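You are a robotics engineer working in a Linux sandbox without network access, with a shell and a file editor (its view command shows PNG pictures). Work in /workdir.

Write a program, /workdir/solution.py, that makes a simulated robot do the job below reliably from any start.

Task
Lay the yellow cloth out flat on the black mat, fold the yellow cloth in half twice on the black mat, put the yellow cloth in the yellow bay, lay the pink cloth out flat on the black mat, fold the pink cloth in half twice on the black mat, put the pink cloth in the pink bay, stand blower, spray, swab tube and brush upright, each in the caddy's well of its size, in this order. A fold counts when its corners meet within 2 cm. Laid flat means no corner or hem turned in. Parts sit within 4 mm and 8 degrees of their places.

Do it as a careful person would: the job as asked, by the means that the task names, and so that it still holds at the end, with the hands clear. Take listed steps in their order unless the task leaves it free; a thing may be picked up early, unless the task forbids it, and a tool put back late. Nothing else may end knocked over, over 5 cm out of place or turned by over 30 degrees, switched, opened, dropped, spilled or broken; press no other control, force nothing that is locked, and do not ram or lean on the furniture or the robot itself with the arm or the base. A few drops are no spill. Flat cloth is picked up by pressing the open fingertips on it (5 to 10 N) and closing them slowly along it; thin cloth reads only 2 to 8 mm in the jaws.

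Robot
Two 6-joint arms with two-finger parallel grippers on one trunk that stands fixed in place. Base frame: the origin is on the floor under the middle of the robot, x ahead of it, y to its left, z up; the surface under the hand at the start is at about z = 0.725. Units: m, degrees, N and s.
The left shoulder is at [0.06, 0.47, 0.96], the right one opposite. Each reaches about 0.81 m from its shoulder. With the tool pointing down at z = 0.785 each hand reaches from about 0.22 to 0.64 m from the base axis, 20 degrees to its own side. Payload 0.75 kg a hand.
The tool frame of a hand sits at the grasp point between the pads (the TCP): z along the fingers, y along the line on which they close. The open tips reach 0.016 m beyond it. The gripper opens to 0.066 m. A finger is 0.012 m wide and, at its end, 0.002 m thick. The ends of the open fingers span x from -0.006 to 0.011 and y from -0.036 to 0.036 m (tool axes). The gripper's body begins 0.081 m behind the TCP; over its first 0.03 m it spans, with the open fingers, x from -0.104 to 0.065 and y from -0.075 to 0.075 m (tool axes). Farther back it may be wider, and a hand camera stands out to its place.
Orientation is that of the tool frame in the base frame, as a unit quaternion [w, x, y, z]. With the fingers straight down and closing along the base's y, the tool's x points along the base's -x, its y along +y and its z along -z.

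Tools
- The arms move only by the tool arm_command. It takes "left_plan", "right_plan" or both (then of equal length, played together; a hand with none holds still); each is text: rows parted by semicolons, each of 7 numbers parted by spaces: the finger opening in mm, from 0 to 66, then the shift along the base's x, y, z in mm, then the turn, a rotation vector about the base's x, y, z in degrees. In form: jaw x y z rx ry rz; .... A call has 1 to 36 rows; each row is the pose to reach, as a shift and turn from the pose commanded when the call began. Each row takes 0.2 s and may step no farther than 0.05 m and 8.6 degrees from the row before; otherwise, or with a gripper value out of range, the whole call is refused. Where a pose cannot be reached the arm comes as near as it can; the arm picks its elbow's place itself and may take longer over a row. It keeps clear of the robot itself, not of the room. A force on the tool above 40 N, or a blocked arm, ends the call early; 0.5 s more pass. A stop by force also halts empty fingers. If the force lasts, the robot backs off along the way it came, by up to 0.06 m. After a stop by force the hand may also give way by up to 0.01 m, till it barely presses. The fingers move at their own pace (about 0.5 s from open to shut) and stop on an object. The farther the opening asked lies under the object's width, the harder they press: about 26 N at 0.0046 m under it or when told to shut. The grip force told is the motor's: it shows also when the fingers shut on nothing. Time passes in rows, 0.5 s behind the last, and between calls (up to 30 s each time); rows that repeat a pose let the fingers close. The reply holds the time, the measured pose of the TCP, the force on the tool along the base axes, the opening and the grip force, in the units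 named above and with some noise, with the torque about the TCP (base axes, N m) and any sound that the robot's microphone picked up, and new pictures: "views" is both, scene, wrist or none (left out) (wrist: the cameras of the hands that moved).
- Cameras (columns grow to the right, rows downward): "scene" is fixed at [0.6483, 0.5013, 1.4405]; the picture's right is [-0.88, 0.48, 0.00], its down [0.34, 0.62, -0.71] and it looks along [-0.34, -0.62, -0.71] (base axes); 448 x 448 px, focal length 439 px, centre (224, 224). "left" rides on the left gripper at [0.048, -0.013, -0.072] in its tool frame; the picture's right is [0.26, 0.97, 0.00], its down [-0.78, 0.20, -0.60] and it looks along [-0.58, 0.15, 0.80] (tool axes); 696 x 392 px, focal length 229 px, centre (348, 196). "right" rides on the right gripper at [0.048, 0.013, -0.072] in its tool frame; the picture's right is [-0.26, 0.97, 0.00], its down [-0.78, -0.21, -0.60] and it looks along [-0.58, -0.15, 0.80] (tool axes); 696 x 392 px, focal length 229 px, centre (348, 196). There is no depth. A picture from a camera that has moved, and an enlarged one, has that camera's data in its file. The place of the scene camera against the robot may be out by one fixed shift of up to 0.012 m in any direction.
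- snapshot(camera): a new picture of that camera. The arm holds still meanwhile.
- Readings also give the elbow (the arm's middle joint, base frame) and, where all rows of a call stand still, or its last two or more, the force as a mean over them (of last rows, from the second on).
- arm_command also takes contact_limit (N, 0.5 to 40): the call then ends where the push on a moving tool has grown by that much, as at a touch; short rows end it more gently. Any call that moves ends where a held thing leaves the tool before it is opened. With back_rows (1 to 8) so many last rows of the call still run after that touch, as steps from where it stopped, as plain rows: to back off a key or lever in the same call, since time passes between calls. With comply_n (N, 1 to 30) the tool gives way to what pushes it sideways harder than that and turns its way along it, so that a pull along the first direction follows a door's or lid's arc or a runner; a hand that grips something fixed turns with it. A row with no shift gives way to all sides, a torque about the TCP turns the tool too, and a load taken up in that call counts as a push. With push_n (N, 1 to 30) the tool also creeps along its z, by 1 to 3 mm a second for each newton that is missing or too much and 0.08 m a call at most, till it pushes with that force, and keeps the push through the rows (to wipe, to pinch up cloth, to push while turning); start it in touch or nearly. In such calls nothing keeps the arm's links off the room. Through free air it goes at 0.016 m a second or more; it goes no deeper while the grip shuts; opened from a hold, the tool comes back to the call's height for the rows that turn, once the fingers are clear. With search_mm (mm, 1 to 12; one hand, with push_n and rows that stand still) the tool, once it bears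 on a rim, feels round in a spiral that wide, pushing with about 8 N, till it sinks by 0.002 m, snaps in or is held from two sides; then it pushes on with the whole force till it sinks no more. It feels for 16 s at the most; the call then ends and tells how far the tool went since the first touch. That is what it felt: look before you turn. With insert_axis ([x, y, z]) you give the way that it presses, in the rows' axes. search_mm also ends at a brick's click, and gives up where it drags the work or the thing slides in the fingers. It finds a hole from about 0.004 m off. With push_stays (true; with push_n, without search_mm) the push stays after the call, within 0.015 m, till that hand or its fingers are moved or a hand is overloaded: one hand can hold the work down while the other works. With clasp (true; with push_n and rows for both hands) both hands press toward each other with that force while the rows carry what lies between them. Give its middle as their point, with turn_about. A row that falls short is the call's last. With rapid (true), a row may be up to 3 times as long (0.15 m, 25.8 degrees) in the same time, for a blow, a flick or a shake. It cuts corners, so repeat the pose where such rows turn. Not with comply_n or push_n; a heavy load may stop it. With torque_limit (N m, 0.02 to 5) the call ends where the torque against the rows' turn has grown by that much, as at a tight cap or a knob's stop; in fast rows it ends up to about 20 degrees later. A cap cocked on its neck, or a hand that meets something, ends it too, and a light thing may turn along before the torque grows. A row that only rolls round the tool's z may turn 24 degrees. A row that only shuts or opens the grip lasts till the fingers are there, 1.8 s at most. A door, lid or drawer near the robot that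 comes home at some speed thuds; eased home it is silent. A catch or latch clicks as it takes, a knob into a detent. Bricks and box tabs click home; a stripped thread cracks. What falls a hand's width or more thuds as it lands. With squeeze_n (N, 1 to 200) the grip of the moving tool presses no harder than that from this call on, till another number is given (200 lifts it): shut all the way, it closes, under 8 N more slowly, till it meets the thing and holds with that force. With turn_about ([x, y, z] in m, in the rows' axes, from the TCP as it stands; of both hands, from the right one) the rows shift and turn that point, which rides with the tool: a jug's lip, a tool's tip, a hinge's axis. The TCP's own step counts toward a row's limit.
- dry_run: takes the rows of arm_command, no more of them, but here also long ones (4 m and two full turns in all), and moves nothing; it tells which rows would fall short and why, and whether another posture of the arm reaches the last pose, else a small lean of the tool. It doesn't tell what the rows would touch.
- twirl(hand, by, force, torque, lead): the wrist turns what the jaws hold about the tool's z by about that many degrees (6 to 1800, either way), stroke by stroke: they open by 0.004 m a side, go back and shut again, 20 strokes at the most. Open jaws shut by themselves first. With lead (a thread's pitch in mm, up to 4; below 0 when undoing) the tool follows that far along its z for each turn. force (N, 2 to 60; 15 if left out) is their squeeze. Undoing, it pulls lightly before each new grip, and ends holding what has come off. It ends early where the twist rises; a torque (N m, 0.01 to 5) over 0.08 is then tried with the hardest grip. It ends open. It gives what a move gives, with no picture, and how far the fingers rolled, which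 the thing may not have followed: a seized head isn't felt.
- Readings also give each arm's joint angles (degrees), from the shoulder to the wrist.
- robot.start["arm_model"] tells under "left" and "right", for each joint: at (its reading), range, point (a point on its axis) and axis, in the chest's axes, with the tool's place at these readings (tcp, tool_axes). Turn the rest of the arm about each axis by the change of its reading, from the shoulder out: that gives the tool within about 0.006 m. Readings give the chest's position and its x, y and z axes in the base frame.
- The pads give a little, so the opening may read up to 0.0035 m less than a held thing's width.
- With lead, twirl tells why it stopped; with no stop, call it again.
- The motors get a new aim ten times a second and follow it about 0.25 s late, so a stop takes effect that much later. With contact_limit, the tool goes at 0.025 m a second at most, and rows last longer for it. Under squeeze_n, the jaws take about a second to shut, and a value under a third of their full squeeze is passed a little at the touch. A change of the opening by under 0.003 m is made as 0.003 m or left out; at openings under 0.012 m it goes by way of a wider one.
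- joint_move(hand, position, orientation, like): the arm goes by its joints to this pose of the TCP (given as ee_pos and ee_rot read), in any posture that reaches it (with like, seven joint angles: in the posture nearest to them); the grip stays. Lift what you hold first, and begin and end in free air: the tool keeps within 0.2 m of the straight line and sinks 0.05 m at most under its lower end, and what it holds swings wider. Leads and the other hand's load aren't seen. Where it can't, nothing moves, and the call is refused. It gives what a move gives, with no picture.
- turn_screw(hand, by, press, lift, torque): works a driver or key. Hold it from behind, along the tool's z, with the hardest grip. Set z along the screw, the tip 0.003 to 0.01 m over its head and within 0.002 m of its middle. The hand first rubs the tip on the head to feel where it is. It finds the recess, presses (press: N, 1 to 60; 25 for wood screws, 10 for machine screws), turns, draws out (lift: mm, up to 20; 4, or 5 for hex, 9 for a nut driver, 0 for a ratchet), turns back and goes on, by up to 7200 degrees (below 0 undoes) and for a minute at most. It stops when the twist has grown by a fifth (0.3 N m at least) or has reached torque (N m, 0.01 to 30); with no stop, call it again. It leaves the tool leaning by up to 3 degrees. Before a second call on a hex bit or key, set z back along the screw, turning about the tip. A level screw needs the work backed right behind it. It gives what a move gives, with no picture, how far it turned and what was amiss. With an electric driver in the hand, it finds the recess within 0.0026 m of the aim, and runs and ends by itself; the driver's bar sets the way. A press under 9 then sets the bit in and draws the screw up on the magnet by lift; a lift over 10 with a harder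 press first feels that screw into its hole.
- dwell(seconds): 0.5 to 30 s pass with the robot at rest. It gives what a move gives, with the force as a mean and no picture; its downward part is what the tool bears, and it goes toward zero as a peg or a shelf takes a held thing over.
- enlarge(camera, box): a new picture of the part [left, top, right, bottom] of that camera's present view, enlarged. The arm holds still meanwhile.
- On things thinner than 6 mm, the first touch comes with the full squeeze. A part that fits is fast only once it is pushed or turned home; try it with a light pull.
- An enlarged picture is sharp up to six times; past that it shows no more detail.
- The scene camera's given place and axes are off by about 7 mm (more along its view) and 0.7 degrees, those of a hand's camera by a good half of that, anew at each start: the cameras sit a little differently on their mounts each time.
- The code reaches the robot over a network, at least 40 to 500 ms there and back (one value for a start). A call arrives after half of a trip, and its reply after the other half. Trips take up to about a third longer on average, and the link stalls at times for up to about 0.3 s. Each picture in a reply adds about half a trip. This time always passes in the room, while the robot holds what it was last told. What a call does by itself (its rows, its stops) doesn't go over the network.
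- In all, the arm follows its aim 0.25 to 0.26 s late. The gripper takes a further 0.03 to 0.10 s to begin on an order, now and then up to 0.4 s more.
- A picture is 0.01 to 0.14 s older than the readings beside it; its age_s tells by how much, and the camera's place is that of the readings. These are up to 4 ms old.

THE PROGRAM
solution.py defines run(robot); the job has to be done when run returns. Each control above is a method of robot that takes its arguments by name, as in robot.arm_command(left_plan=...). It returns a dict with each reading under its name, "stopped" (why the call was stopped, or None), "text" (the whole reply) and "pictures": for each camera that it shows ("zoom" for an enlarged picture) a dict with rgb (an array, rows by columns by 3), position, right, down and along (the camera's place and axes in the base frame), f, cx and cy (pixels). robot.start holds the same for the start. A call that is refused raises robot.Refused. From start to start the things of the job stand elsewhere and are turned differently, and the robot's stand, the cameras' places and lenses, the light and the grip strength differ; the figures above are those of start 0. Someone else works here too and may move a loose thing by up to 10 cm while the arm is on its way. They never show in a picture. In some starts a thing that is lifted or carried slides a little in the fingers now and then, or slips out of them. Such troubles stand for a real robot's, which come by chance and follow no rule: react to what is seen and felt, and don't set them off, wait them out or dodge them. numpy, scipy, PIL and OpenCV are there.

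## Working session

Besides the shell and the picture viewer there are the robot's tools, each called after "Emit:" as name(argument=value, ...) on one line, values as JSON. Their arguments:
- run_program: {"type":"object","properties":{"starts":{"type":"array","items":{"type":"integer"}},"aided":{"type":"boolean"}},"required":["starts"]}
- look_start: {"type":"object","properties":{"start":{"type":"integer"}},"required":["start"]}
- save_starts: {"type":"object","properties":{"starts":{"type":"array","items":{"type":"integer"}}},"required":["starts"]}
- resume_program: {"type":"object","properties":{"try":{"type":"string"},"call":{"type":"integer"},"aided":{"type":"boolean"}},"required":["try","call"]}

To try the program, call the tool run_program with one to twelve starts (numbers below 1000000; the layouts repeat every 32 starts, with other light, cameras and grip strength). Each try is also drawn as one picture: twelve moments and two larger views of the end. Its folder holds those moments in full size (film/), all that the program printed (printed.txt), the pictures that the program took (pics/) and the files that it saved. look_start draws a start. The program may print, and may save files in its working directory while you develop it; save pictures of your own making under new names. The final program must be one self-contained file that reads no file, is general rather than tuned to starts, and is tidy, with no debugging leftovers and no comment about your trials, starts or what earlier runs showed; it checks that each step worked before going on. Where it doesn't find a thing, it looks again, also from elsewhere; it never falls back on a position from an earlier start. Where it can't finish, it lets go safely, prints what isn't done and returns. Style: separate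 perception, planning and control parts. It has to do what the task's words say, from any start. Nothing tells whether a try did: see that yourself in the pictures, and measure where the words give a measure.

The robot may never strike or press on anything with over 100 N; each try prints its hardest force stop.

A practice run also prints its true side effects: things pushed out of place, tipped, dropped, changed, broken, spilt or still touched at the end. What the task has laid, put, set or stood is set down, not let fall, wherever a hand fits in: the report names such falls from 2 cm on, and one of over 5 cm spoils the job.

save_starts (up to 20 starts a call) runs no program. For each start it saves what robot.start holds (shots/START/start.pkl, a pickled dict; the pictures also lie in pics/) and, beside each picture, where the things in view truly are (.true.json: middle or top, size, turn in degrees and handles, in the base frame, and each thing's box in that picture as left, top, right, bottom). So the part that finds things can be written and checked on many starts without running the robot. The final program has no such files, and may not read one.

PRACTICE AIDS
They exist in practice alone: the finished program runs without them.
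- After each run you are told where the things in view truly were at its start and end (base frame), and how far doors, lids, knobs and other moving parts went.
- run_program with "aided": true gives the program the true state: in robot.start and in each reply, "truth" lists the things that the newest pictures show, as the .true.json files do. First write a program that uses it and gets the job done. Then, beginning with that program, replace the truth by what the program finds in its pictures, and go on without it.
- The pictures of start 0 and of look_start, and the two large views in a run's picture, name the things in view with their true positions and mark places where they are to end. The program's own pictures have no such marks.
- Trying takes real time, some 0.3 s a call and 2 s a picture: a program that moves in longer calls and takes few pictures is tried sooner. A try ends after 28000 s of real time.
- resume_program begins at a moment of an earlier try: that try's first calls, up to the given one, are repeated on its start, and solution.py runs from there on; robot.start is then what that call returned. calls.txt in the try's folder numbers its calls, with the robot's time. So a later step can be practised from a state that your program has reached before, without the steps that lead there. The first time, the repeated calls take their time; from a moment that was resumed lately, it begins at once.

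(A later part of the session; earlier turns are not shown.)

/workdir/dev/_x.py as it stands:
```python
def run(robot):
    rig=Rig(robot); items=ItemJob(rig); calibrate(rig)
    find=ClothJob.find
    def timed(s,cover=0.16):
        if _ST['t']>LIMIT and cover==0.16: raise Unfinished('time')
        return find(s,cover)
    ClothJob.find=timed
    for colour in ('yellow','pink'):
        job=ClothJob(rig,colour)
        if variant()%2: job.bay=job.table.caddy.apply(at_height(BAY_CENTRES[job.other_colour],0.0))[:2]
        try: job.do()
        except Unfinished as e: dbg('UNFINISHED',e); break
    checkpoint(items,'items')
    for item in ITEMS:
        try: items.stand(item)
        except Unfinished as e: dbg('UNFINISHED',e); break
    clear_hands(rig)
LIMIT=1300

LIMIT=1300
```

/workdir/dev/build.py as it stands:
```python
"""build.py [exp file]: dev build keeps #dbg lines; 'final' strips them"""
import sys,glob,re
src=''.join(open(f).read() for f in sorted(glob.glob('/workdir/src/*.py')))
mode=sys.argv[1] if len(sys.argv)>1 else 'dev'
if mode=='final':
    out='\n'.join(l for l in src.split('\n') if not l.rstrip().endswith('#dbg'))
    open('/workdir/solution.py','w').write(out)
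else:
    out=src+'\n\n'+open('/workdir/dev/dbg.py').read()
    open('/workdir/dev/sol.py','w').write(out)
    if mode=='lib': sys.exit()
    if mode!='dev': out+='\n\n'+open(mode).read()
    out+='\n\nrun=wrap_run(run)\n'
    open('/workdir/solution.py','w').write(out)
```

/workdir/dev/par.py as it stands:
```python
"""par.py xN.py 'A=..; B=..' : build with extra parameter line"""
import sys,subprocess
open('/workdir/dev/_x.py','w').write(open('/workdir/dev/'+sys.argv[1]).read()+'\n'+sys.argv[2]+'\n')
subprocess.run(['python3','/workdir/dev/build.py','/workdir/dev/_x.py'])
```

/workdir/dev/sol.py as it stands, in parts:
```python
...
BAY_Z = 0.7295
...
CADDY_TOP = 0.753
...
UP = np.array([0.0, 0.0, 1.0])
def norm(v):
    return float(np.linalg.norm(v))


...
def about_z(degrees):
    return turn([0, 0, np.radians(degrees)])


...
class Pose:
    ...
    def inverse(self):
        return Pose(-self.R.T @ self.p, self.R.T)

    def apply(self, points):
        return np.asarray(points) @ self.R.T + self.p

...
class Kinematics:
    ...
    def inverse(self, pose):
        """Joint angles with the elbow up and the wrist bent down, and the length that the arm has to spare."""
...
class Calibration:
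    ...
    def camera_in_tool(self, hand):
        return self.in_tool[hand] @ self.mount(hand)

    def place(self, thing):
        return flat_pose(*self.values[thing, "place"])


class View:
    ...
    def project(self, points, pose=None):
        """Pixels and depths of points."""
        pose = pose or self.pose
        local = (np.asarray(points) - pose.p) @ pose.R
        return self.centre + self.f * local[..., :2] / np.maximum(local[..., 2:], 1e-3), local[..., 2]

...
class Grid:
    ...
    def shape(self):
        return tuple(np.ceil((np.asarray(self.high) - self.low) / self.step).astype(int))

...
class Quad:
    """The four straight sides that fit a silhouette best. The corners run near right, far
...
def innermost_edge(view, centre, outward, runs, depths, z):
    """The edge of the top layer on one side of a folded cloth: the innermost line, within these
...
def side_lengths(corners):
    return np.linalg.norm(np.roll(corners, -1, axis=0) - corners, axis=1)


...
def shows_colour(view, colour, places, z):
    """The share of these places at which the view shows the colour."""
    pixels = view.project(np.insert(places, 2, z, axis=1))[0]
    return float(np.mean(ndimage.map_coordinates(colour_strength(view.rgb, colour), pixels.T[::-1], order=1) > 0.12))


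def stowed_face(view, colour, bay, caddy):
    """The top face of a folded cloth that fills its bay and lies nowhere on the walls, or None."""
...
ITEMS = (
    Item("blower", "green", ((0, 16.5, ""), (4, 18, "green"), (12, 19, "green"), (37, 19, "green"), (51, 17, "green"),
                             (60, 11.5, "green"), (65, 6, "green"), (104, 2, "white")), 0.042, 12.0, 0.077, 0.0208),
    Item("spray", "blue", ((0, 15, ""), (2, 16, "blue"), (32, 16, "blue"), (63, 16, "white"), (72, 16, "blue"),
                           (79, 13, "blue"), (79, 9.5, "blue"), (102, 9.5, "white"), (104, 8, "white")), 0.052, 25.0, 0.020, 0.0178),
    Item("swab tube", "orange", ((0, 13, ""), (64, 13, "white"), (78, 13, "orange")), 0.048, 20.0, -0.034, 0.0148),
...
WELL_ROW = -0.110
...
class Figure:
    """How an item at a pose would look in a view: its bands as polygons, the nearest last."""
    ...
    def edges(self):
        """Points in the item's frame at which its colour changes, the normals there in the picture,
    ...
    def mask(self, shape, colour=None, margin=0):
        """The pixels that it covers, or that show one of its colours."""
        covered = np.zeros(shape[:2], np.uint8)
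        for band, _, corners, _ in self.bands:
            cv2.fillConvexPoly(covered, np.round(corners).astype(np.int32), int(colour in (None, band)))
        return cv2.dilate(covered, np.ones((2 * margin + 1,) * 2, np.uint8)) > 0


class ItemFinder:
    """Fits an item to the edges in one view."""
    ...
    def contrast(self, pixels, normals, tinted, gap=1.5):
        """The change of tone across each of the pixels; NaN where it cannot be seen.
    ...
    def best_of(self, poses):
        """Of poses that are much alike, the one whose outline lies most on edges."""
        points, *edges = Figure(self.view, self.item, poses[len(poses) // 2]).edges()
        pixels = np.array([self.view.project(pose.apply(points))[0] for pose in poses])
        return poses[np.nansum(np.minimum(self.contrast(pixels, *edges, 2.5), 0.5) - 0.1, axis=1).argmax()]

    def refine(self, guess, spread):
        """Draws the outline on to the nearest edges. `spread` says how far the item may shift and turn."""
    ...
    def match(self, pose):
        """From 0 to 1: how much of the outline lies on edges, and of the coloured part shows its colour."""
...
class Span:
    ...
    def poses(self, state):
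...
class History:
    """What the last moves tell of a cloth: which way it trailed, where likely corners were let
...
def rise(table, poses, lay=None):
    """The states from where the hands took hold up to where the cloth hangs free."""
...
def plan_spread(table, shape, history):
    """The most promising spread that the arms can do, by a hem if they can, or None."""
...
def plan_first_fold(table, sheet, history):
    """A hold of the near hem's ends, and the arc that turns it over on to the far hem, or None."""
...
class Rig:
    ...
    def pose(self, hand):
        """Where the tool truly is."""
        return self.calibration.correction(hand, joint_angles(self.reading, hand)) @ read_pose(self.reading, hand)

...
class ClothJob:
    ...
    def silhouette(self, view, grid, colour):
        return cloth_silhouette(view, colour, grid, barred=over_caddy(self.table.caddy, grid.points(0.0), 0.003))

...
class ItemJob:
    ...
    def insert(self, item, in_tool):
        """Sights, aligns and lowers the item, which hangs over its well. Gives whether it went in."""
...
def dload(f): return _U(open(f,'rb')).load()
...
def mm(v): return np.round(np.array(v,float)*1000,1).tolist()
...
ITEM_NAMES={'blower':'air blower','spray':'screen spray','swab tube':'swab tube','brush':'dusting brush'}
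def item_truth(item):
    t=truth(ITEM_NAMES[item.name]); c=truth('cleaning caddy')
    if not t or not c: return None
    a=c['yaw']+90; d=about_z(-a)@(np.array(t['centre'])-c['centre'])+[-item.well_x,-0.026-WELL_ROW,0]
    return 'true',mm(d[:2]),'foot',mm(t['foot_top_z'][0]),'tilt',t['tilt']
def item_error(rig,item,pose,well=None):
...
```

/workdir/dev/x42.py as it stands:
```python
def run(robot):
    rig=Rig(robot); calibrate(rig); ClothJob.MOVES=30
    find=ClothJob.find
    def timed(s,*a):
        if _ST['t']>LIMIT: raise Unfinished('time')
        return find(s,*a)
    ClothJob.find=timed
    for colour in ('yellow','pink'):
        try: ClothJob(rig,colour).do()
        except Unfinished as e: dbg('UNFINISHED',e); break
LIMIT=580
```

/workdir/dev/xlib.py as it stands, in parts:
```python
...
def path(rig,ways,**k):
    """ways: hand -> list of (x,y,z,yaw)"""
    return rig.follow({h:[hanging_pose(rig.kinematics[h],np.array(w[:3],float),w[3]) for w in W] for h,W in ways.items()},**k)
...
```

```bash
cd /workdir; ls runs/087_start1212/d/*over.png runs/087_start1209/d/*over.png; python3 - <<'EOF'
import cv2,numpy as np
fs=['087_start1212/d/718_over','087_start1212/d/721_over','087_start1212/d/753_over','087_start1209/d/735_over','087_start1209/d/738_over','087_start1209/d/741_over','087_start1207/d/262_bay','087_start1207/d/423_bay','087_start1215/d/629_bay']
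ims=[]
for f in fs:
    im=cv2.imread('/workdir/runs/'+f+'.png'); s=420/max(im.shape[:2]); im=cv2.resize(im,None,fx=s,fy=s,interpolation=cv2.INTER_AREA if s<1 else cv2.INTER_CUBIC)
    c=np.zeros((420,420,3),np.uint8); c[:im.shape[0],:im.shape[1]]=im[:420,:420]; ims.append(c)
cv2.imwrite('/workdir/view/a.png',np.vstack([np.hstack(ims[i:i+3]) for i in (0,3,6)]))
EOF
cat src/b_perception3.py; cat > dev/t52.py <<'EOF'
import sys,glob; sys.path.insert(0,'/workdir/dev')
from sol import *
for f in sorted(glob.glob('/workdir/runs/087*/d/*_bay.pkl')):
    v,g,T=dload(f); C=v.calibration.place('caddy'); c=(g.low+g.high)/2
    axes=C.R[:2,:2].T
    square = np.array([(x, y) for x, y in itertools.product(np.linspace(-1, 1, 21), repeat=2) if max(abs(x), abs(y)) == 1]) @ axes
    F=stowed_face(v,'yellow',c,C)
    print(f[14:],shows_colour(v,'yellow',c+0.035*square,BAY_Z),shows_colour(v,'yellow',c+0.09*square,CADDY_TOP),None if F is None else mm(side_lengths(F)),[innermost_edge(v, c, way * axes[axis], (-0.045, 0.045), (0.02, 0.087), BAY_Z+.0065) is not None for axis, way in ((1, -1), (0, 1), (1, 1), (0, -1))])
EOF
python3 dev/t52.py
```

```text
runs/087_start1209/d/662_hover.png
runs/087_start1209/d/674_over.png
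runs/087_start1209/d/692_hover.png
runs/087_start1209/d/705_over.png
runs/087_start1209/d/723_hover.png
runs/087_start1209/d/735_over.png
runs/087_start1209/d/738_over.png
runs/087_start1209/d/741_over.png
runs/087_start1209/d/744_over.png
runs/087_start1212/d/706_hover.png
runs/087_start1212/d/718_over.png
runs/087_start1212/d/721_over.png
runs/087_start1212/d/724_over.png
runs/087_start1212/d/727_over.png
runs/087_start1212/d/741_hover.png
runs/087_start1212/d/753_over.png
runs/087_start1212/d/756_over.png
runs/087_start1212/d/759_over.png
runs/087_start1212/d/762_over.png
runs/087_start1212/d/776_hover.png
runs/087_start1212/d/790_over.png
runs/087_start1212/d/793_over.png
runs/087_start1212/d/796_over.png
runs/087_start1212/d/799_over.png
runs/087_start1212/d/813_hover.png
runs/087_start1212/d/833_hover.png
runs/087_start1212/d/844_hover.png


# --------------------------------------------------------------------------------------
# Perception: the cleaning tools and their wells
# --------------------------------------------------------------------------------------
@dataclass(frozen=True)
class Item:
    """A round thing that goes into a well. Its profile gives, from the foot up, heights and
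    radii in mm and the colour of the band below. Its frame sits at its foot."""

    name: str
    colour: str
    profile: tuple
    grip_height: float
    squeeze: float
    well_x: float
    bore: float

    @property
    def heights(self):
        return np.array([height for height, _, _ in self.profile]) / 1000

    @property
    def radii(self):
        return np.array([radius for _, radius, _ in self.profile]) / 1000

    @property
    def colour_height(self):
        lengths = np.diff(self.heights) * [colour == self.colour for _, _, colour in self.profile[1:]]
        return float(np.average(self.heights[1:] - np.diff(self.heights) / 2, weights=lengths))

    def circles(self, count=32):
        ring = np.array([at_height(direction(angle), 0.0) for angle in np.arange(count) * 360 / count])
        return self.radii[:, None, None] * ring + self.heights[:, None, None] * UP

    def above(self, height):
        """The part of it that stands out over a height."""
        foot = (1000 * height, 1000 * np.interp(height, self.heights, self.radii), "")
        return replace(self, profile=(foot, *(band for band in self.profile if band[0] > foot[0])))

    def distance(self, pose, points):
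        """How far the nearest of the points is from the item's surface."""
        local = pose.inverse().apply(np.reshape(points, (-1, 3)))
        heights = np.linspace(0, self.heights[-1], 20)
        beside = np.maximum(np.linalg.norm(local[:, :2], axis=1, keepdims=True) - np.interp(heights, self.heights, self.radii), 0)
        return float(np.hypot(beside, local[:, 2:] - heights).min())


ITEMS = (
    Item("blower", "green", ((0, 16.5, ""), (4, 18, "green"), (12, 19, "green"), (37, 19, "green"), (51, 17, "green"),
                             (60, 11.5, "green"), (65, 6, "green"), (104, 2, "white")), 0.042, 12.0, 0.077, 0.0208),
    Item("spray", "blue", ((0, 15, ""), (2, 16, "blue"), (32, 16, "blue"), (63, 16, "white"), (72, 16, "blue"),
                           (79, 13, "blue"), (79, 9.5, "blue"), (102, 9.5, "white"), (104, 8, "white")), 0.052, 25.0, 0.020, 0.0178),
    Item("swab tube", "orange", ((0, 13, ""), (64, 13, "white"), (78, 13, "orange")), 0.048, 20.0, -0.034, 0.0148),
    Item("brush", "red", ((0, 9, ""), (2, 10, "red"), (44, 10, "red"), (54, 8.7, "red"), (64, 8.6, "grey"),
                          (83, 10.3, "black"), (88, 7, "black")), 0.045, 25.0, -0.084, 0.012))
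WELL_ROW = -0.110
WELL_FLOOR = 0.729
WELL_RIM = 0.003


def upright(place, z):
    return Pose(at_height(place, z), np.eye(3))


class Figure:
    """How an item at a pose would look in a view: its bands as polygons, the nearest last."""

    def __init__(self, view, item, pose):
        circles, eye = item.circles(), pose.inverse().apply(view.pose.p)
        pixels = np.clip(view.project(pose.apply(circles))[0], -5e3, 5e3)
        self.colour, self.bands = item.colour, []
        for k in sorted(range(1, len(circles)), key=lambda k: -abs(item.heights[k - 1:k + 1].mean() - eye[2])):
            points, flat = np.concatenate(circles[k - 1:k + 1]), np.concatenate(pixels[k - 1:k + 1])
            hull = cv2.convexHull(flat.astype(np.float32), returnPoints=False)[:, 0]
            sides = np.roll(flat[hull], -1, axis=0) - flat[hull]
            normals = sides[:, ::-1] * [1, -1] / (np.linalg.norm(sides, axis=1, keepdims=True) + 1e-9)
            self.bands.append((item.profile[k][2], points[hull], flat[hull], normals))

    def colours_at(self, pixels):
        colours = np.full(len(pixels), "", dtype=object)
        for colour, _, corners, normals in self.bands:
            colours[(pixels @ normals.T < (corners * normals).sum(axis=1)).all(axis=1)] = colour
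        return colours

    def edges(self):
        """Points in the item's frame at which its colour changes, the normals there in the picture,
        and whether the item's own colour lies inside."""
        found = []
        for colour, points, corners, normals in self.bands:
            sides = np.linalg.norm(np.roll(corners, -1, axis=0) - corners, axis=1)
            run = np.concatenate([[0], np.cumsum(sides)])
            side, share = np.divmod(np.interp(np.linspace(0, run[-1], 90, endpoint=False), run, np.arange(len(run))), 1)
            side, share = side.astype(int) % len(sides), share[:, None]
            spatial, flat = ((1 - share) * ends[side] + share * ends[(side + 1) % len(sides)] for ends in (points, corners))
            shown = (self.colours_at(flat - 0.3 * normals[side]) == colour) & (self.colours_at(flat + 0.3 * normals[side]) != colour)
            found.append((spatial[shown], normals[side][shown], np.full(shown.sum(), colour == self.colour)))
        return [np.concatenate(part) for part in zip(*found)]

    def mask(self, shape, colour=None, margin=0):
        """The pixels that it covers, or that show one of its colours."""
        covered = np.zeros(shape[:2], np.uint8)
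        for band, _, corners, _ in self.bands:
            cv2.fillConvexPoly(covered, np.round(corners).astype(np.int32), int(colour in (None, band)))
        return cv2.dilate(covered, np.ones((2 * margin + 1,) * 2, np.uint8)) > 0


class ItemFinder:
    """Fits an item to the edges in one view."""

    def __init__(self, view, item):
        self.view, self.item, self.usable = view, item, view.free(3)
        self.tones = np.log(cv2.GaussianBlur(view.rgb.astype(np.float32), (0, 0), 0.9) + 18)
        self.tint = colour_strength(view.rgb, item.colour)
        self.pivot = Pose(item.grip_height * UP, np.eye(3))

    def contrast(self, pixels, normals, tinted, gap=1.5):
        """The change of tone across each of the pixels; NaN where it cannot be seen.
        It counts little where the item's colour should lie inside and does not."""
        sides = [(pixels + way * gap * normals).astype(np.float32) for way in (-1, 1)]
        inner, outer = (cv2.remap(self.tones, side, None, cv2.INTER_LINEAR) for side in sides)
        seen = np.all([cv2.remap(self.usable.astype(np.uint8), side, None, cv2.INTER_NEAREST) for side in sides], axis=0)
        plausible = ~tinted | (cv2.remap(self.tint, sides[0], None, cv2.INTER_LINEAR) > 0.02)
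        return np.where(seen, np.minimum(np.linalg.norm(outer - inner, axis=-1), np.where(plausible, 9.0, 0.08)), np.nan)

    def moved(self, pose, shift, swing):
        """The pose after a shift and a turn about the item's grip, in its own axes."""
        return pose @ self.pivot @ Pose(shift, turn(swing)) @ self.pivot.inverse()

    def best_of(self, poses):
        """Of poses that are much alike, the one whose outline lies most on edges."""
        points, *edges = Figure(self.view, self.item, poses[len(poses) // 2]).edges()
        pixels = np.array([self.view.project(pose.apply(points))[0] for pose in poses])
        return poses[np.nansum(np.minimum(self.contrast(pixels, *edges, 2.5), 0.5) - 0.1, axis=1).argmax()]

    def refine(self, guess, spread):
        """Draws the outline on to the nearest edges. `spread` says how far the item may shift and turn."""
        scaled = np.zeros(6)

        def pose_of(change):
            return self.moved(guess, *np.split(change * spread, 2))

        for reach in (7, 4, 2.5):
            points, normals, tinted = Figure(self.view, self.item, pose_of(scaled)).edges()
            pixels, steps = self.view.project(pose_of(scaled).apply(points))[0], np.arange(-reach, reach + 0.1, 0.25)
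            contrast = np.nan_to_num(self.contrast(pixels + steps[:, None, None] * normals, normals, tinted))
            peak = contrast.argmax(axis=0)
            trust = np.clip(contrast.max(axis=0) / 0.3, 0, 1) * (peak > 0) * (peak < len(steps) - 1)
            pixels = pixels + steps[peak, None] * normals
            for _ in range(3):
                miss, *moved = (((self.view.project(pose_of(scaled + step).apply(points))[0] - pixels) * normals).sum(axis=1)
                                for step in (0.0, *1e-3 * np.eye(6)))
                weight = 0.4 * trust / np.hypot(1, miss / (reach / 3))
                slope = (np.array(moved) - miss).T / 1e-3 * weight[:, None]
                scaled = scaled - np.linalg.solve(slope.T @ slope + np.eye(6), slope.T @ (miss * weight) + scaled)
        return pose_of(scaled)

    def match(self, pose):
        """From 0 to 1: how much of the outline lies on edges, and of the coloured part shows its colour."""
        figure = Figure(self.view, self.item, pose)
        points, normals, tinted = figure.edges()
        pixels = self.view.project(pose.apply(points))[0]
        on, *beside = self.contrast(pixels + np.array([0, -3.5, 3.5])[:, None, None] * normals, normals, tinted)
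        coloured = self.tint[figure.mask(self.usable.shape, self.item.colour) & self.usable]
        if len(coloured) < 20 or np.isfinite(on).mean() < 0.3:
            return 0.0
        sharp = (on > 0.06) & (on > np.nan_to_num(np.fmin(*beside)) * 1.3)
        return float(min(sharp[np.isfinite(on)].mean(), 1.25 * (coloured > 0.04).mean()))

    def standing_near(self, place, reach, z=TABLE_Z):
        """The upright item within reach of a place, and how well it matches."""
        steps = np.linspace(-reach, reach, 21)
        pose = self.best_of([upright(place[:2] + shift, z) for shift in itertools.product(steps, steps)])
        pose = self.refine(pose, np.array([0.005, 0.005, 0, 0, 0, 0]))
        return pose, self.match(pose)

    def held_near(self, guess, tool):
        """The item in the fingers, where it may have slid and swung, and how well it matches."""
        closing = guess.R.T @ tool.R[:, 1]
        moves = itertools.product(np.linspace(-0.016, 0.016, 17), np.linspace(-0.003, 0.003, 5), np.linspace(-0.3, 0.3, 21))
        moved = self.best_of([self.moved(guess, slide * UP + aside * closing, swing * closing) for slide, aside, swing in moves])
        loose, tight = np.array([[3, 3, 4, 40, 40, 0], [1, 1, 2, 20, 20, 0]]) / 1000
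        poses = [self.refine(self.refine(start, loose), tight) for start in (guess, moved)]
        return max(((pose, self.match(pose)) for pose in poses), key=lambda entry: entry[1])

    def patches(self):
        """Where the largest patches of the item's colour lie in the picture. Dark brown does not pass for orange."""
        red = self.view.rgb[..., 0]
        lit = red > (self.item.colour == "orange") * 0.4 * np.percentile(red, 97)
        patches, _ = ndimage.label((self.tint > 0.2) & lit & self.usable)
        sizes = np.bincount(patches.ravel())[1:]
        return [np.argwhere(patches == 1 + k).mean(axis=0)[::-1] for k in np.argsort(-sizes)[:3] if sizes[k] >= 25]

    def standing(self):
        """The upright item anywhere on the table, and how well it matches."""
        places = [self.view.on_level(patch, TABLE_Z + self.item.colour_height) for patch in self.patches()]
        found = [self.standing_near(place, 0.025) for place in places if 0.1 < place[0] < 0.9 and abs(place[1]) < 0.85]
        return max(found, key=lambda entry: entry[1], default=(None, 0.0))


def find_well(view, item, near, reach, usable=None):
    """The middle of the light rim of the item's well within `reach` of a place, and the
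    share of its round that shows clearly."""
    step = 0.0004 if reach < 0.03 else 0.001
    edge = reach + item.bore + 0.008
    grid = Grid(near[:2] - edge, near[:2] + edge, step)
    plan, known = grid.sample(view, brightness(view.rgb), CADDY_TOP, usable)
    plan = np.where(known, plan, np.nan)
    count = int(2 * reach / step)

    def ring(angle, radius):
        row, column = np.round((edge - reach + radius * direction(angle)) / step).astype(int)
        return plan[row:row + count, column:column + count]

    score = np.zeros((count, count))
    for angle in range(0, 360, 6):
        inside, rim, outside = (ring(angle, item.bore + share * WELL_RIM) for share in (-0.6, 0.5, 1.6))
        score += np.nan_to_num(np.clip(rim - inside, -0.4, 0.4) + np.clip(rim - outside, -0.15, 0.25))
    score = cv2.GaussianBlur(score, (0, 0), 0.0006 / step)
    cell = np.array(np.unravel_index(score.argmax(), score.shape))
    return near[:2] - reach + cell * step, float(score.max() / 60 / 0.65)
087_start1207/d/262_bay.pkl 1.0 0.2 None [True, True, True, True]
087_start1207/d/423_bay.pkl 1.0 0.2 None [True, True, True, True]
087_start1208/d/286_bay.pkl 1.0 0.0 [114.7, 119.1, 129.0, 109.2] [True, True, True, True]
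087_start1208/d/296_bay.pkl 1.0 0.0 [126.6, 125.6, 120.3, 110.0] [True, True, True, True]
087_start1208/d/307_bay.pkl 1.0 0.0 [131.2, 122.5, 112.8, 122.4] [True, True, True, True]
087_start1208/d/564_bay.pkl 1.0 0.0 [128.1, 117.2, 123.8, 108.0] [True, True, True, True]
087_start1208/d/575_bay.pkl 1.0 0.0 [128.9, 126.6, 125.2, 121.7] [True, True, True, True]
087_start1215/d/629_bay.pkl 1.0 0.2125 None [True, True, True, True]
```

View /workdir/view/a.png

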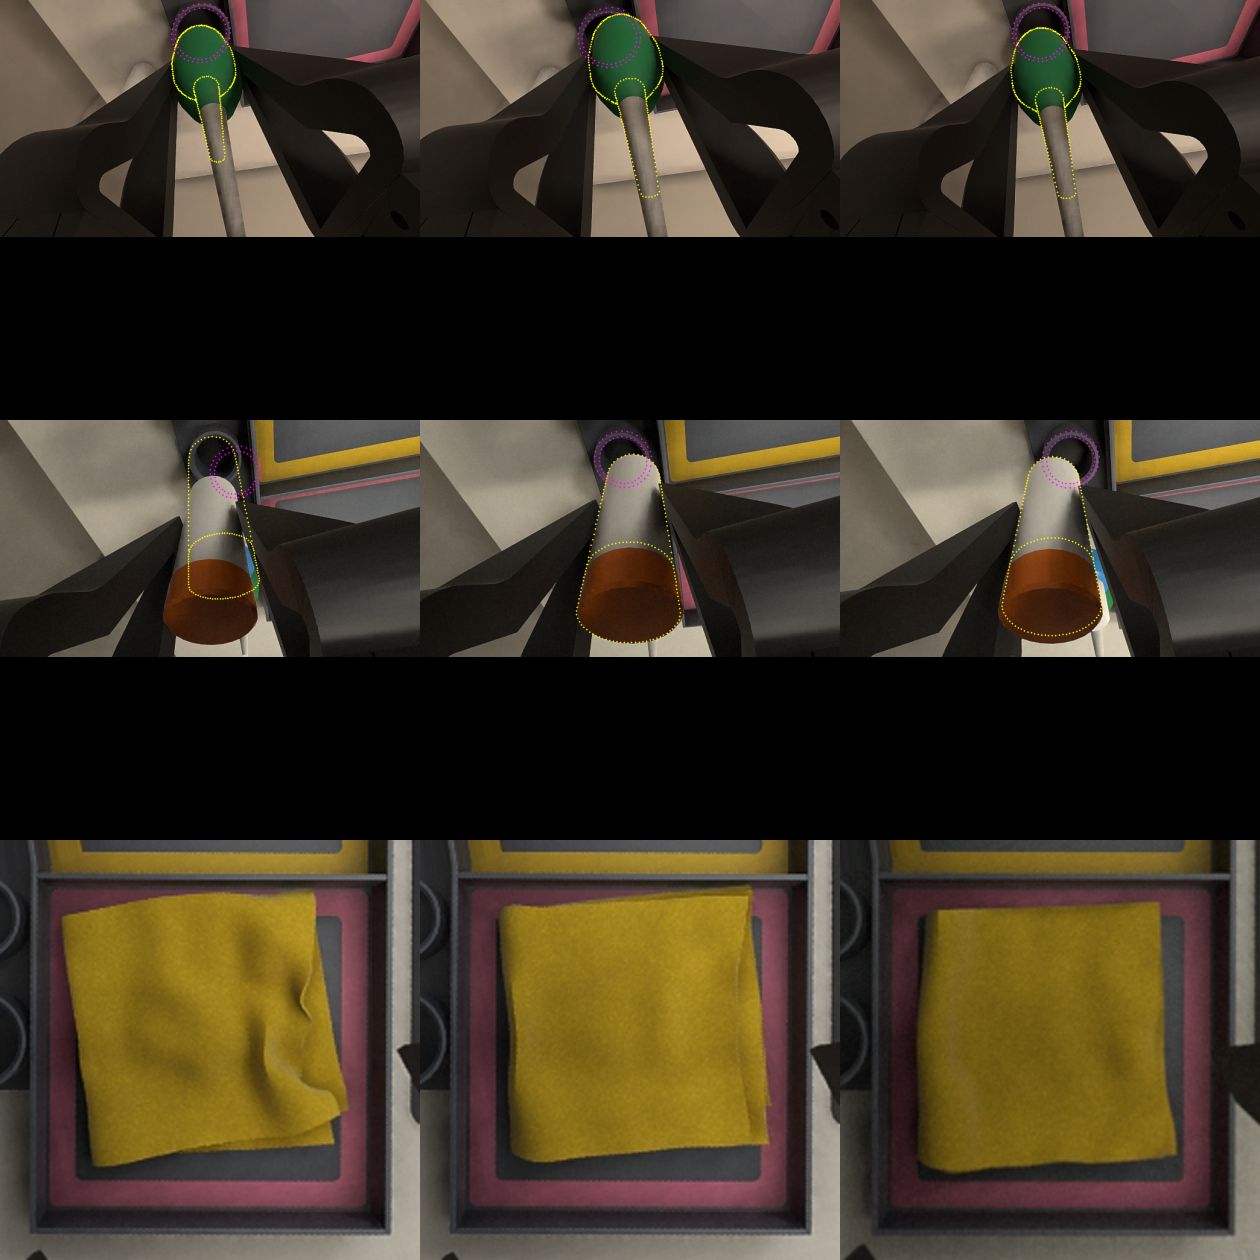

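```bash
cd /workdir; cat > dev/t53.py <<'EOF'
import sys,glob,time; sys.path.insert(0,'/workdir/dev')
from sol import *
import sol; sol.dbg=lambda *a:None
for f in sorted(glob.glob('/workdir/runs/087*/ck/*flat.pkl'))[::2]:
    job,n,T=dload(f); g=sorted(x for x in glob.glob(f.split('/ck/')[0]+'/d/*_see.pkl') if int(x.split('/')[-1].split('_')[0])<=n)[-1]
    v,grid,_=dload(g); S=job.silhouette(v,grid,job.colour); q=Quad(S); t=time.time()
    p=plan_first_fold(job.table,q,job.history); t1=time.time(); h=plan_spread(job.table,S,History())
    print(f[14:],mm(job.table.mat.p[:2]),mm(q.centre),None if p is None else (mm(p.lay[0][[0,1,4]]),mm(p.lay[-1][[0,1,4]]),[round(np.degrees(np.arccos(-x.R[2,2]))) for x in p.span.poses(p.lay[-1]).values()]),'%.1f'%(t1-t),h and h.lay is not None,'%.1f'%(time.time()-t1))
print([mm(s[:3])+[s[5]] for s in h.lay])
for s in rise(job.table,{k:g.shut for k,g in h.grasps.items()},h.lay)+h.lay: print(mm(s[:3]),{k:np.round(np.degrees(job.table.arms[k].inverse(x)[0])).astype(int).tolist() for k,x in h.span.poses(s).items()})
EOF
python3 dev/t53.py; grep -n "def free" -A28 src/b_perception.py; sed -n 90,100p src/b_perception.py
```

```text
087_start1204/ck/137flat.pkl [451.4, -98.5] [456.0, -79.3] ([369.5, -83.5, 214.0], [557.5, -74.7, 214.1], [22, 0]) 0.0 True 0.2
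087_start1205/ck/264flat.pkl [400.7, -153.2] [419.4, -125.0] ([333.6, -122.3, 215.6], [521.6, -128.8, 214.5], [28, 0]) 0.0 True 0.1
087_start1206/ck/707flat.pkl [446.4, -97.5] [430.7, -83.0] ([345.8, -82.4, 213.1], [530.1, -83.2, 219.4], [18, 0]) 0.0 True 0.0
087_start1207/ck/365flat.pkl [441.9, -105.2] [433.0, -69.7] ([346.4, -63.0, 211.7], [536.6, -77.0, 211.9], [22, 0]) 0.0 True 0.0
087_start1208/ck/495flat.pkl [448.3, -100.6] [450.1, -115.4] ([371.2, -130.6, 203.1], [545.8, -78.9, 197.8], [19, 7]) 0.0 True 0.2
087_start1209/ck/140flat.pkl [405.8, -150.7] [422.7, -126.0] ([335.7, -120.1, 214.7], [526.3, -132.5, 219.5], [30, 0]) 0.0 True 0.0
087_start1209/ck/541flat.pkl [405.8, -150.7] [409.0, -132.4] ([323.0, -132.7, 212.1], [511.4, -131.3, 216.1], [24, 0]) 0.0 True 0.1
087_start1211/ck/127flat.pkl [444.2, -101.5] [441.2, -79.5] ([354.8, -78.6, 212.8], [543.4, -80.0, 212.7], [22, 0]) 0.0 True 0.2
087_start1214/ck/276flat.pkl [454.9, -100.1] [463.2, -84.9] ([377.9, -78.6, 210.7], [565.2, -93.6, 216.7], [30, 0]) 0.0 True 0.1
087_start1215/ck/394flat.pkl [452.9, -105.0] [456.3, -79.0] ([367.4, -77.0, 215.0], [561.0, -80.9, 217.9], [26, 0]) 0.0 True 0.1
[[233.0, -84.0, 1017.0, np.float64(-13.081035804895969)], [233.0, -84.0, 959.5, np.float64(-13.081035804895969)], [233.0, -84.0, 902.0, np.float64(-13.081035804895969)], [283.0, -84.2, 884.5, np.float64(0.0)], [333.0, -84.5, 867.0, np.float64(0.0)], [393.0, -84.7, 832.0, np.float64(0.0)], [453.0, -85.0, 797.0, np.float64(0.0)], [498.0, -85.1, 770.0, np.float64(0.0)], [543.0, -85.3, 743.0, np.float64(0.0)]]
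[331.0, -78.1, 823.7] {'left': [56, 34, 84, 8, 52, -38], 'right': [42, 16, 115, 14, 42, -59]}
[311.4, -81.1, 920.3] {'left': [58, 25, 79, 7, 66, -34], 'right': [43, 3, 112, 10, 57, -52]}
[291.8, -84.0, 1017.0] {'left': [60, 22, 66, 6, 82, -31], 'right': [46, -5, 102, 9, 75, -46]}
[272.2, -84.0, 1017.0] {'left': [60, 21, 67, 10, 84, -30], 'right': [46, -5, 103, 12, 77, -45]}
[252.6, -84.0, 1017.0] {'left': [61, 21, 67, 13, 85, -29], 'right': [47, -6, 103, 15, 80, -44]}
[233.0, -84.0, 1017.0] {'left': [61, 21, 68, 17, 86, -28], 'right': [47, -6, 104, 18, 82, -44]}
[233.0, -84.0, 1017.0] {'left': [61, 21, 68, 17, 86, -28], 'right': [47, -6, 104, 18, 82, -44]}
[233.0, -84.0, 959.5] {'left': [61, 22, 78, 18, 76, -31], 'right': [47, -4, 113, 19, 72, -47]}
[233.0, -84.0, 902.0] {'left': [61, 25, 85, 19, 67, -34], 'right': [47, 1, 119, 20, 61, -51]}
[283.0, -84.2, 884.5] {'left': [61, 26, 85, 7, 58, -32], 'right': [47, 3, 120, 11, 49, -49]}
[333.0, -84.5, 867.0] {'left': [56, 32, 79, 8, 60, -38], 'right': [41, 10, 113, 12, 49, -56]}
[393.0, -84.7, 832.0] {'left': [51, 42, 68, 9, 61, -43], 'right': [36, 21, 104, 13, 48, -62]}
[453.0, -85.0, 797.0] {'left': [46, 54, 52, 9, 66, -47], 'right': [31, 33, 92, 13, 50, -67]}
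[498.0, -85.1, 770.0] {'left': [44, 62, 42, 5, 64, -48], 'right': [31, 44, 77, 6, 57, -62]}
[543.0, -85.3, 743.0] {'left': [43, 62, 48, 0, 45, -47], 'right': [30, 56, 57, 0, 67, -60]}
75:    def free(self, margin=4):
76-        """Mask of the pixels that the hand's own fingers do not cover."""
77-        covered = np.zeros(self.rgb.shape[:2], np.uint8)
78-        if self.camera != "scene":
79-            camera = self.calibration.camera_in_tool(self.camera)
80-            for side in (-1, 1):
81-                for section in zip(FINGER_SECTIONS, FINGER_SECTIONS[1:]):
82-                    corners = np.array([(x, side * (self.opening / 2 + y), z) for z, xs, ys in section
83-                                        for x in xs for y in ys])
84-                    shares = np.linspace(0, 1, 9)[:, None, None, None]
85-                    pixels, depth = self.project((corners[:, None] * shares + corners * (1 - shares)).reshape(-1, 3), camera)
86-                    if (depth > 0.004).any():
87-                        cv2.fillConvexPoly(covered, cv2.convexHull(pixels[depth > 0.004].astype(np.int32)), 1)
88-            covered = cv2.dilate(covered, cv2.getStructuringElement(cv2.MORPH_ELLIPSE, (2 * margin + 1,) * 2))
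89-        return covered == 0
90-
91-
92-# Cross-sections of a finger: z, the span in x and the span outward from its pad (tool axes).
93-FINGER_SECTIONS = [(0.0165, (-0.0065, 0.0065), (0.0, 0.003)), (-0.042, (-0.020, 0.019), (0.0, 0.022)),
94-                   (-0.048, (-0.03, 0.026), (0.0, 0.024)), (-0.060, (-0.04, 0.033), (0.0, 0.024)),
95-                   (-0.081, (-0.06, 0.033), (0.0, 0.024))]
96-
97-
98-def joint_angles(reading, hand):
99-    return np.radians(reading[hand + "_joint angles"])[Kinematics.MOVING]
100-
101-
102-def camera_pose(picture):
103-    axes = np.stack([picture["right"], picture["down"], picture["along"]], axis=1)


# Cross-sections of a finger: z, the span in x and the span outward from its pad (tool axes).
FINGER_SECTIONS = [(0.0165, (-0.0065, 0.0065), (0.0, 0.003)), (-0.042, (-0.020, 0.019), (0.0, 0.022)),
                   (-0.048, (-0.03, 0.026), (0.0, 0.024)), (-0.060, (-0.04, 0.033), (0.0, 0.024)),
                   (-0.081, (-0.06, 0.033), (0.0, 0.024))]


def joint_angles(reading, hand):
    return np.radians(reading[hand + "_joint angles"])[Kinematics.MOVING]
```

```bash
cd /workdir; cat > dev/t54.py <<'EOF'
import sys,glob,time,pickle; sys.path.insert(0,'/workdir/dev')
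from sol import *
import sol
out=[]
for f in sorted(glob.glob('/workdir/runs/0[5-8]*/d/*_over.pkl')):
    try: v,guess,well,T=dload(f)
    except Exception as e: continue
    C=v.calibration.place('caddy'); c=T.get('cleaning caddy')
    if not c: continue
    item=min(ITEMS,key=lambda i:norm(C.apply([i.well_x,WELL_ROW,0])[:2]-well[:2])); t=T.get(ITEM_NAMES[item.name])
    if not t: continue
    tool=v.pose@v.calibration.camera_in_tool('right').inverse()
    F=ItemFinder(v,item); closing=guess.R.T@tool.R[:,1]
    moves = itertools.product(np.linspace(-0.016, 0.016, 17), np.linspace(-0.003, 0.003, 5), np.linspace(-0.3, 0.3, 21))
    moved = F.best_of([F.moved(guess, slide * UP + aside * closing, swing * closing) for slide, aside, swing in moves])
    loose, tight = np.array([[3, 3, 4, 40, 40, 0], [1, 1, 2, 20, 20, 0]]) / 1000
    d=about_z(-c['yaw']-90)@(np.array(t['centre'])-c['centre'])+[-item.well_x,-0.026-WELL_ROW,0]
    true=np.array([*(well[:2]+C.R[:2,:2]@d[:2]),t['foot_top_z'][0]])
    row=[f[14:],item.name,t['tilt'],'guess',np.round(1000*(guess.p-true)).astype(int).tolist()]
    for s in (guess,moved):
        p=F.refine(F.refine(s,loose),tight)
        fig=Figure(v,item,p); pts,nor,tin=fig.edges(); px=v.project(p.apply(pts))[0]
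        on,*be=F.contrast(px+np.array([0,-3.5,3.5])[:,None,None]*nor,nor,tin)
        col=F.tint[fig.mask(F.usable.shape,item.colour)&F.usable]
        sharp=(on>0.06)&(on>np.nan_to_num(np.fmin(*be))*1.3)
        row+=[np.round(1000*(p.p-true)).astype(int).tolist(),'m %.2f seen %.2f sharp %.2f n %d col %.2f'%(F.match(p),np.isfinite(on).mean(),sharp[np.isfinite(on)].mean(),len(col),(col>0.04).mean() if len(col) else 0)]
    print(*row,flush=True)
EOF
cp dev/sol.py /tmp/sol_keep.py; (nice python3 dev/t54.py > /tmp/t54.txt 2>&1 &); python3 dev/par.py x42.py 'LIMIT=480'
```

```text
(no output)
```

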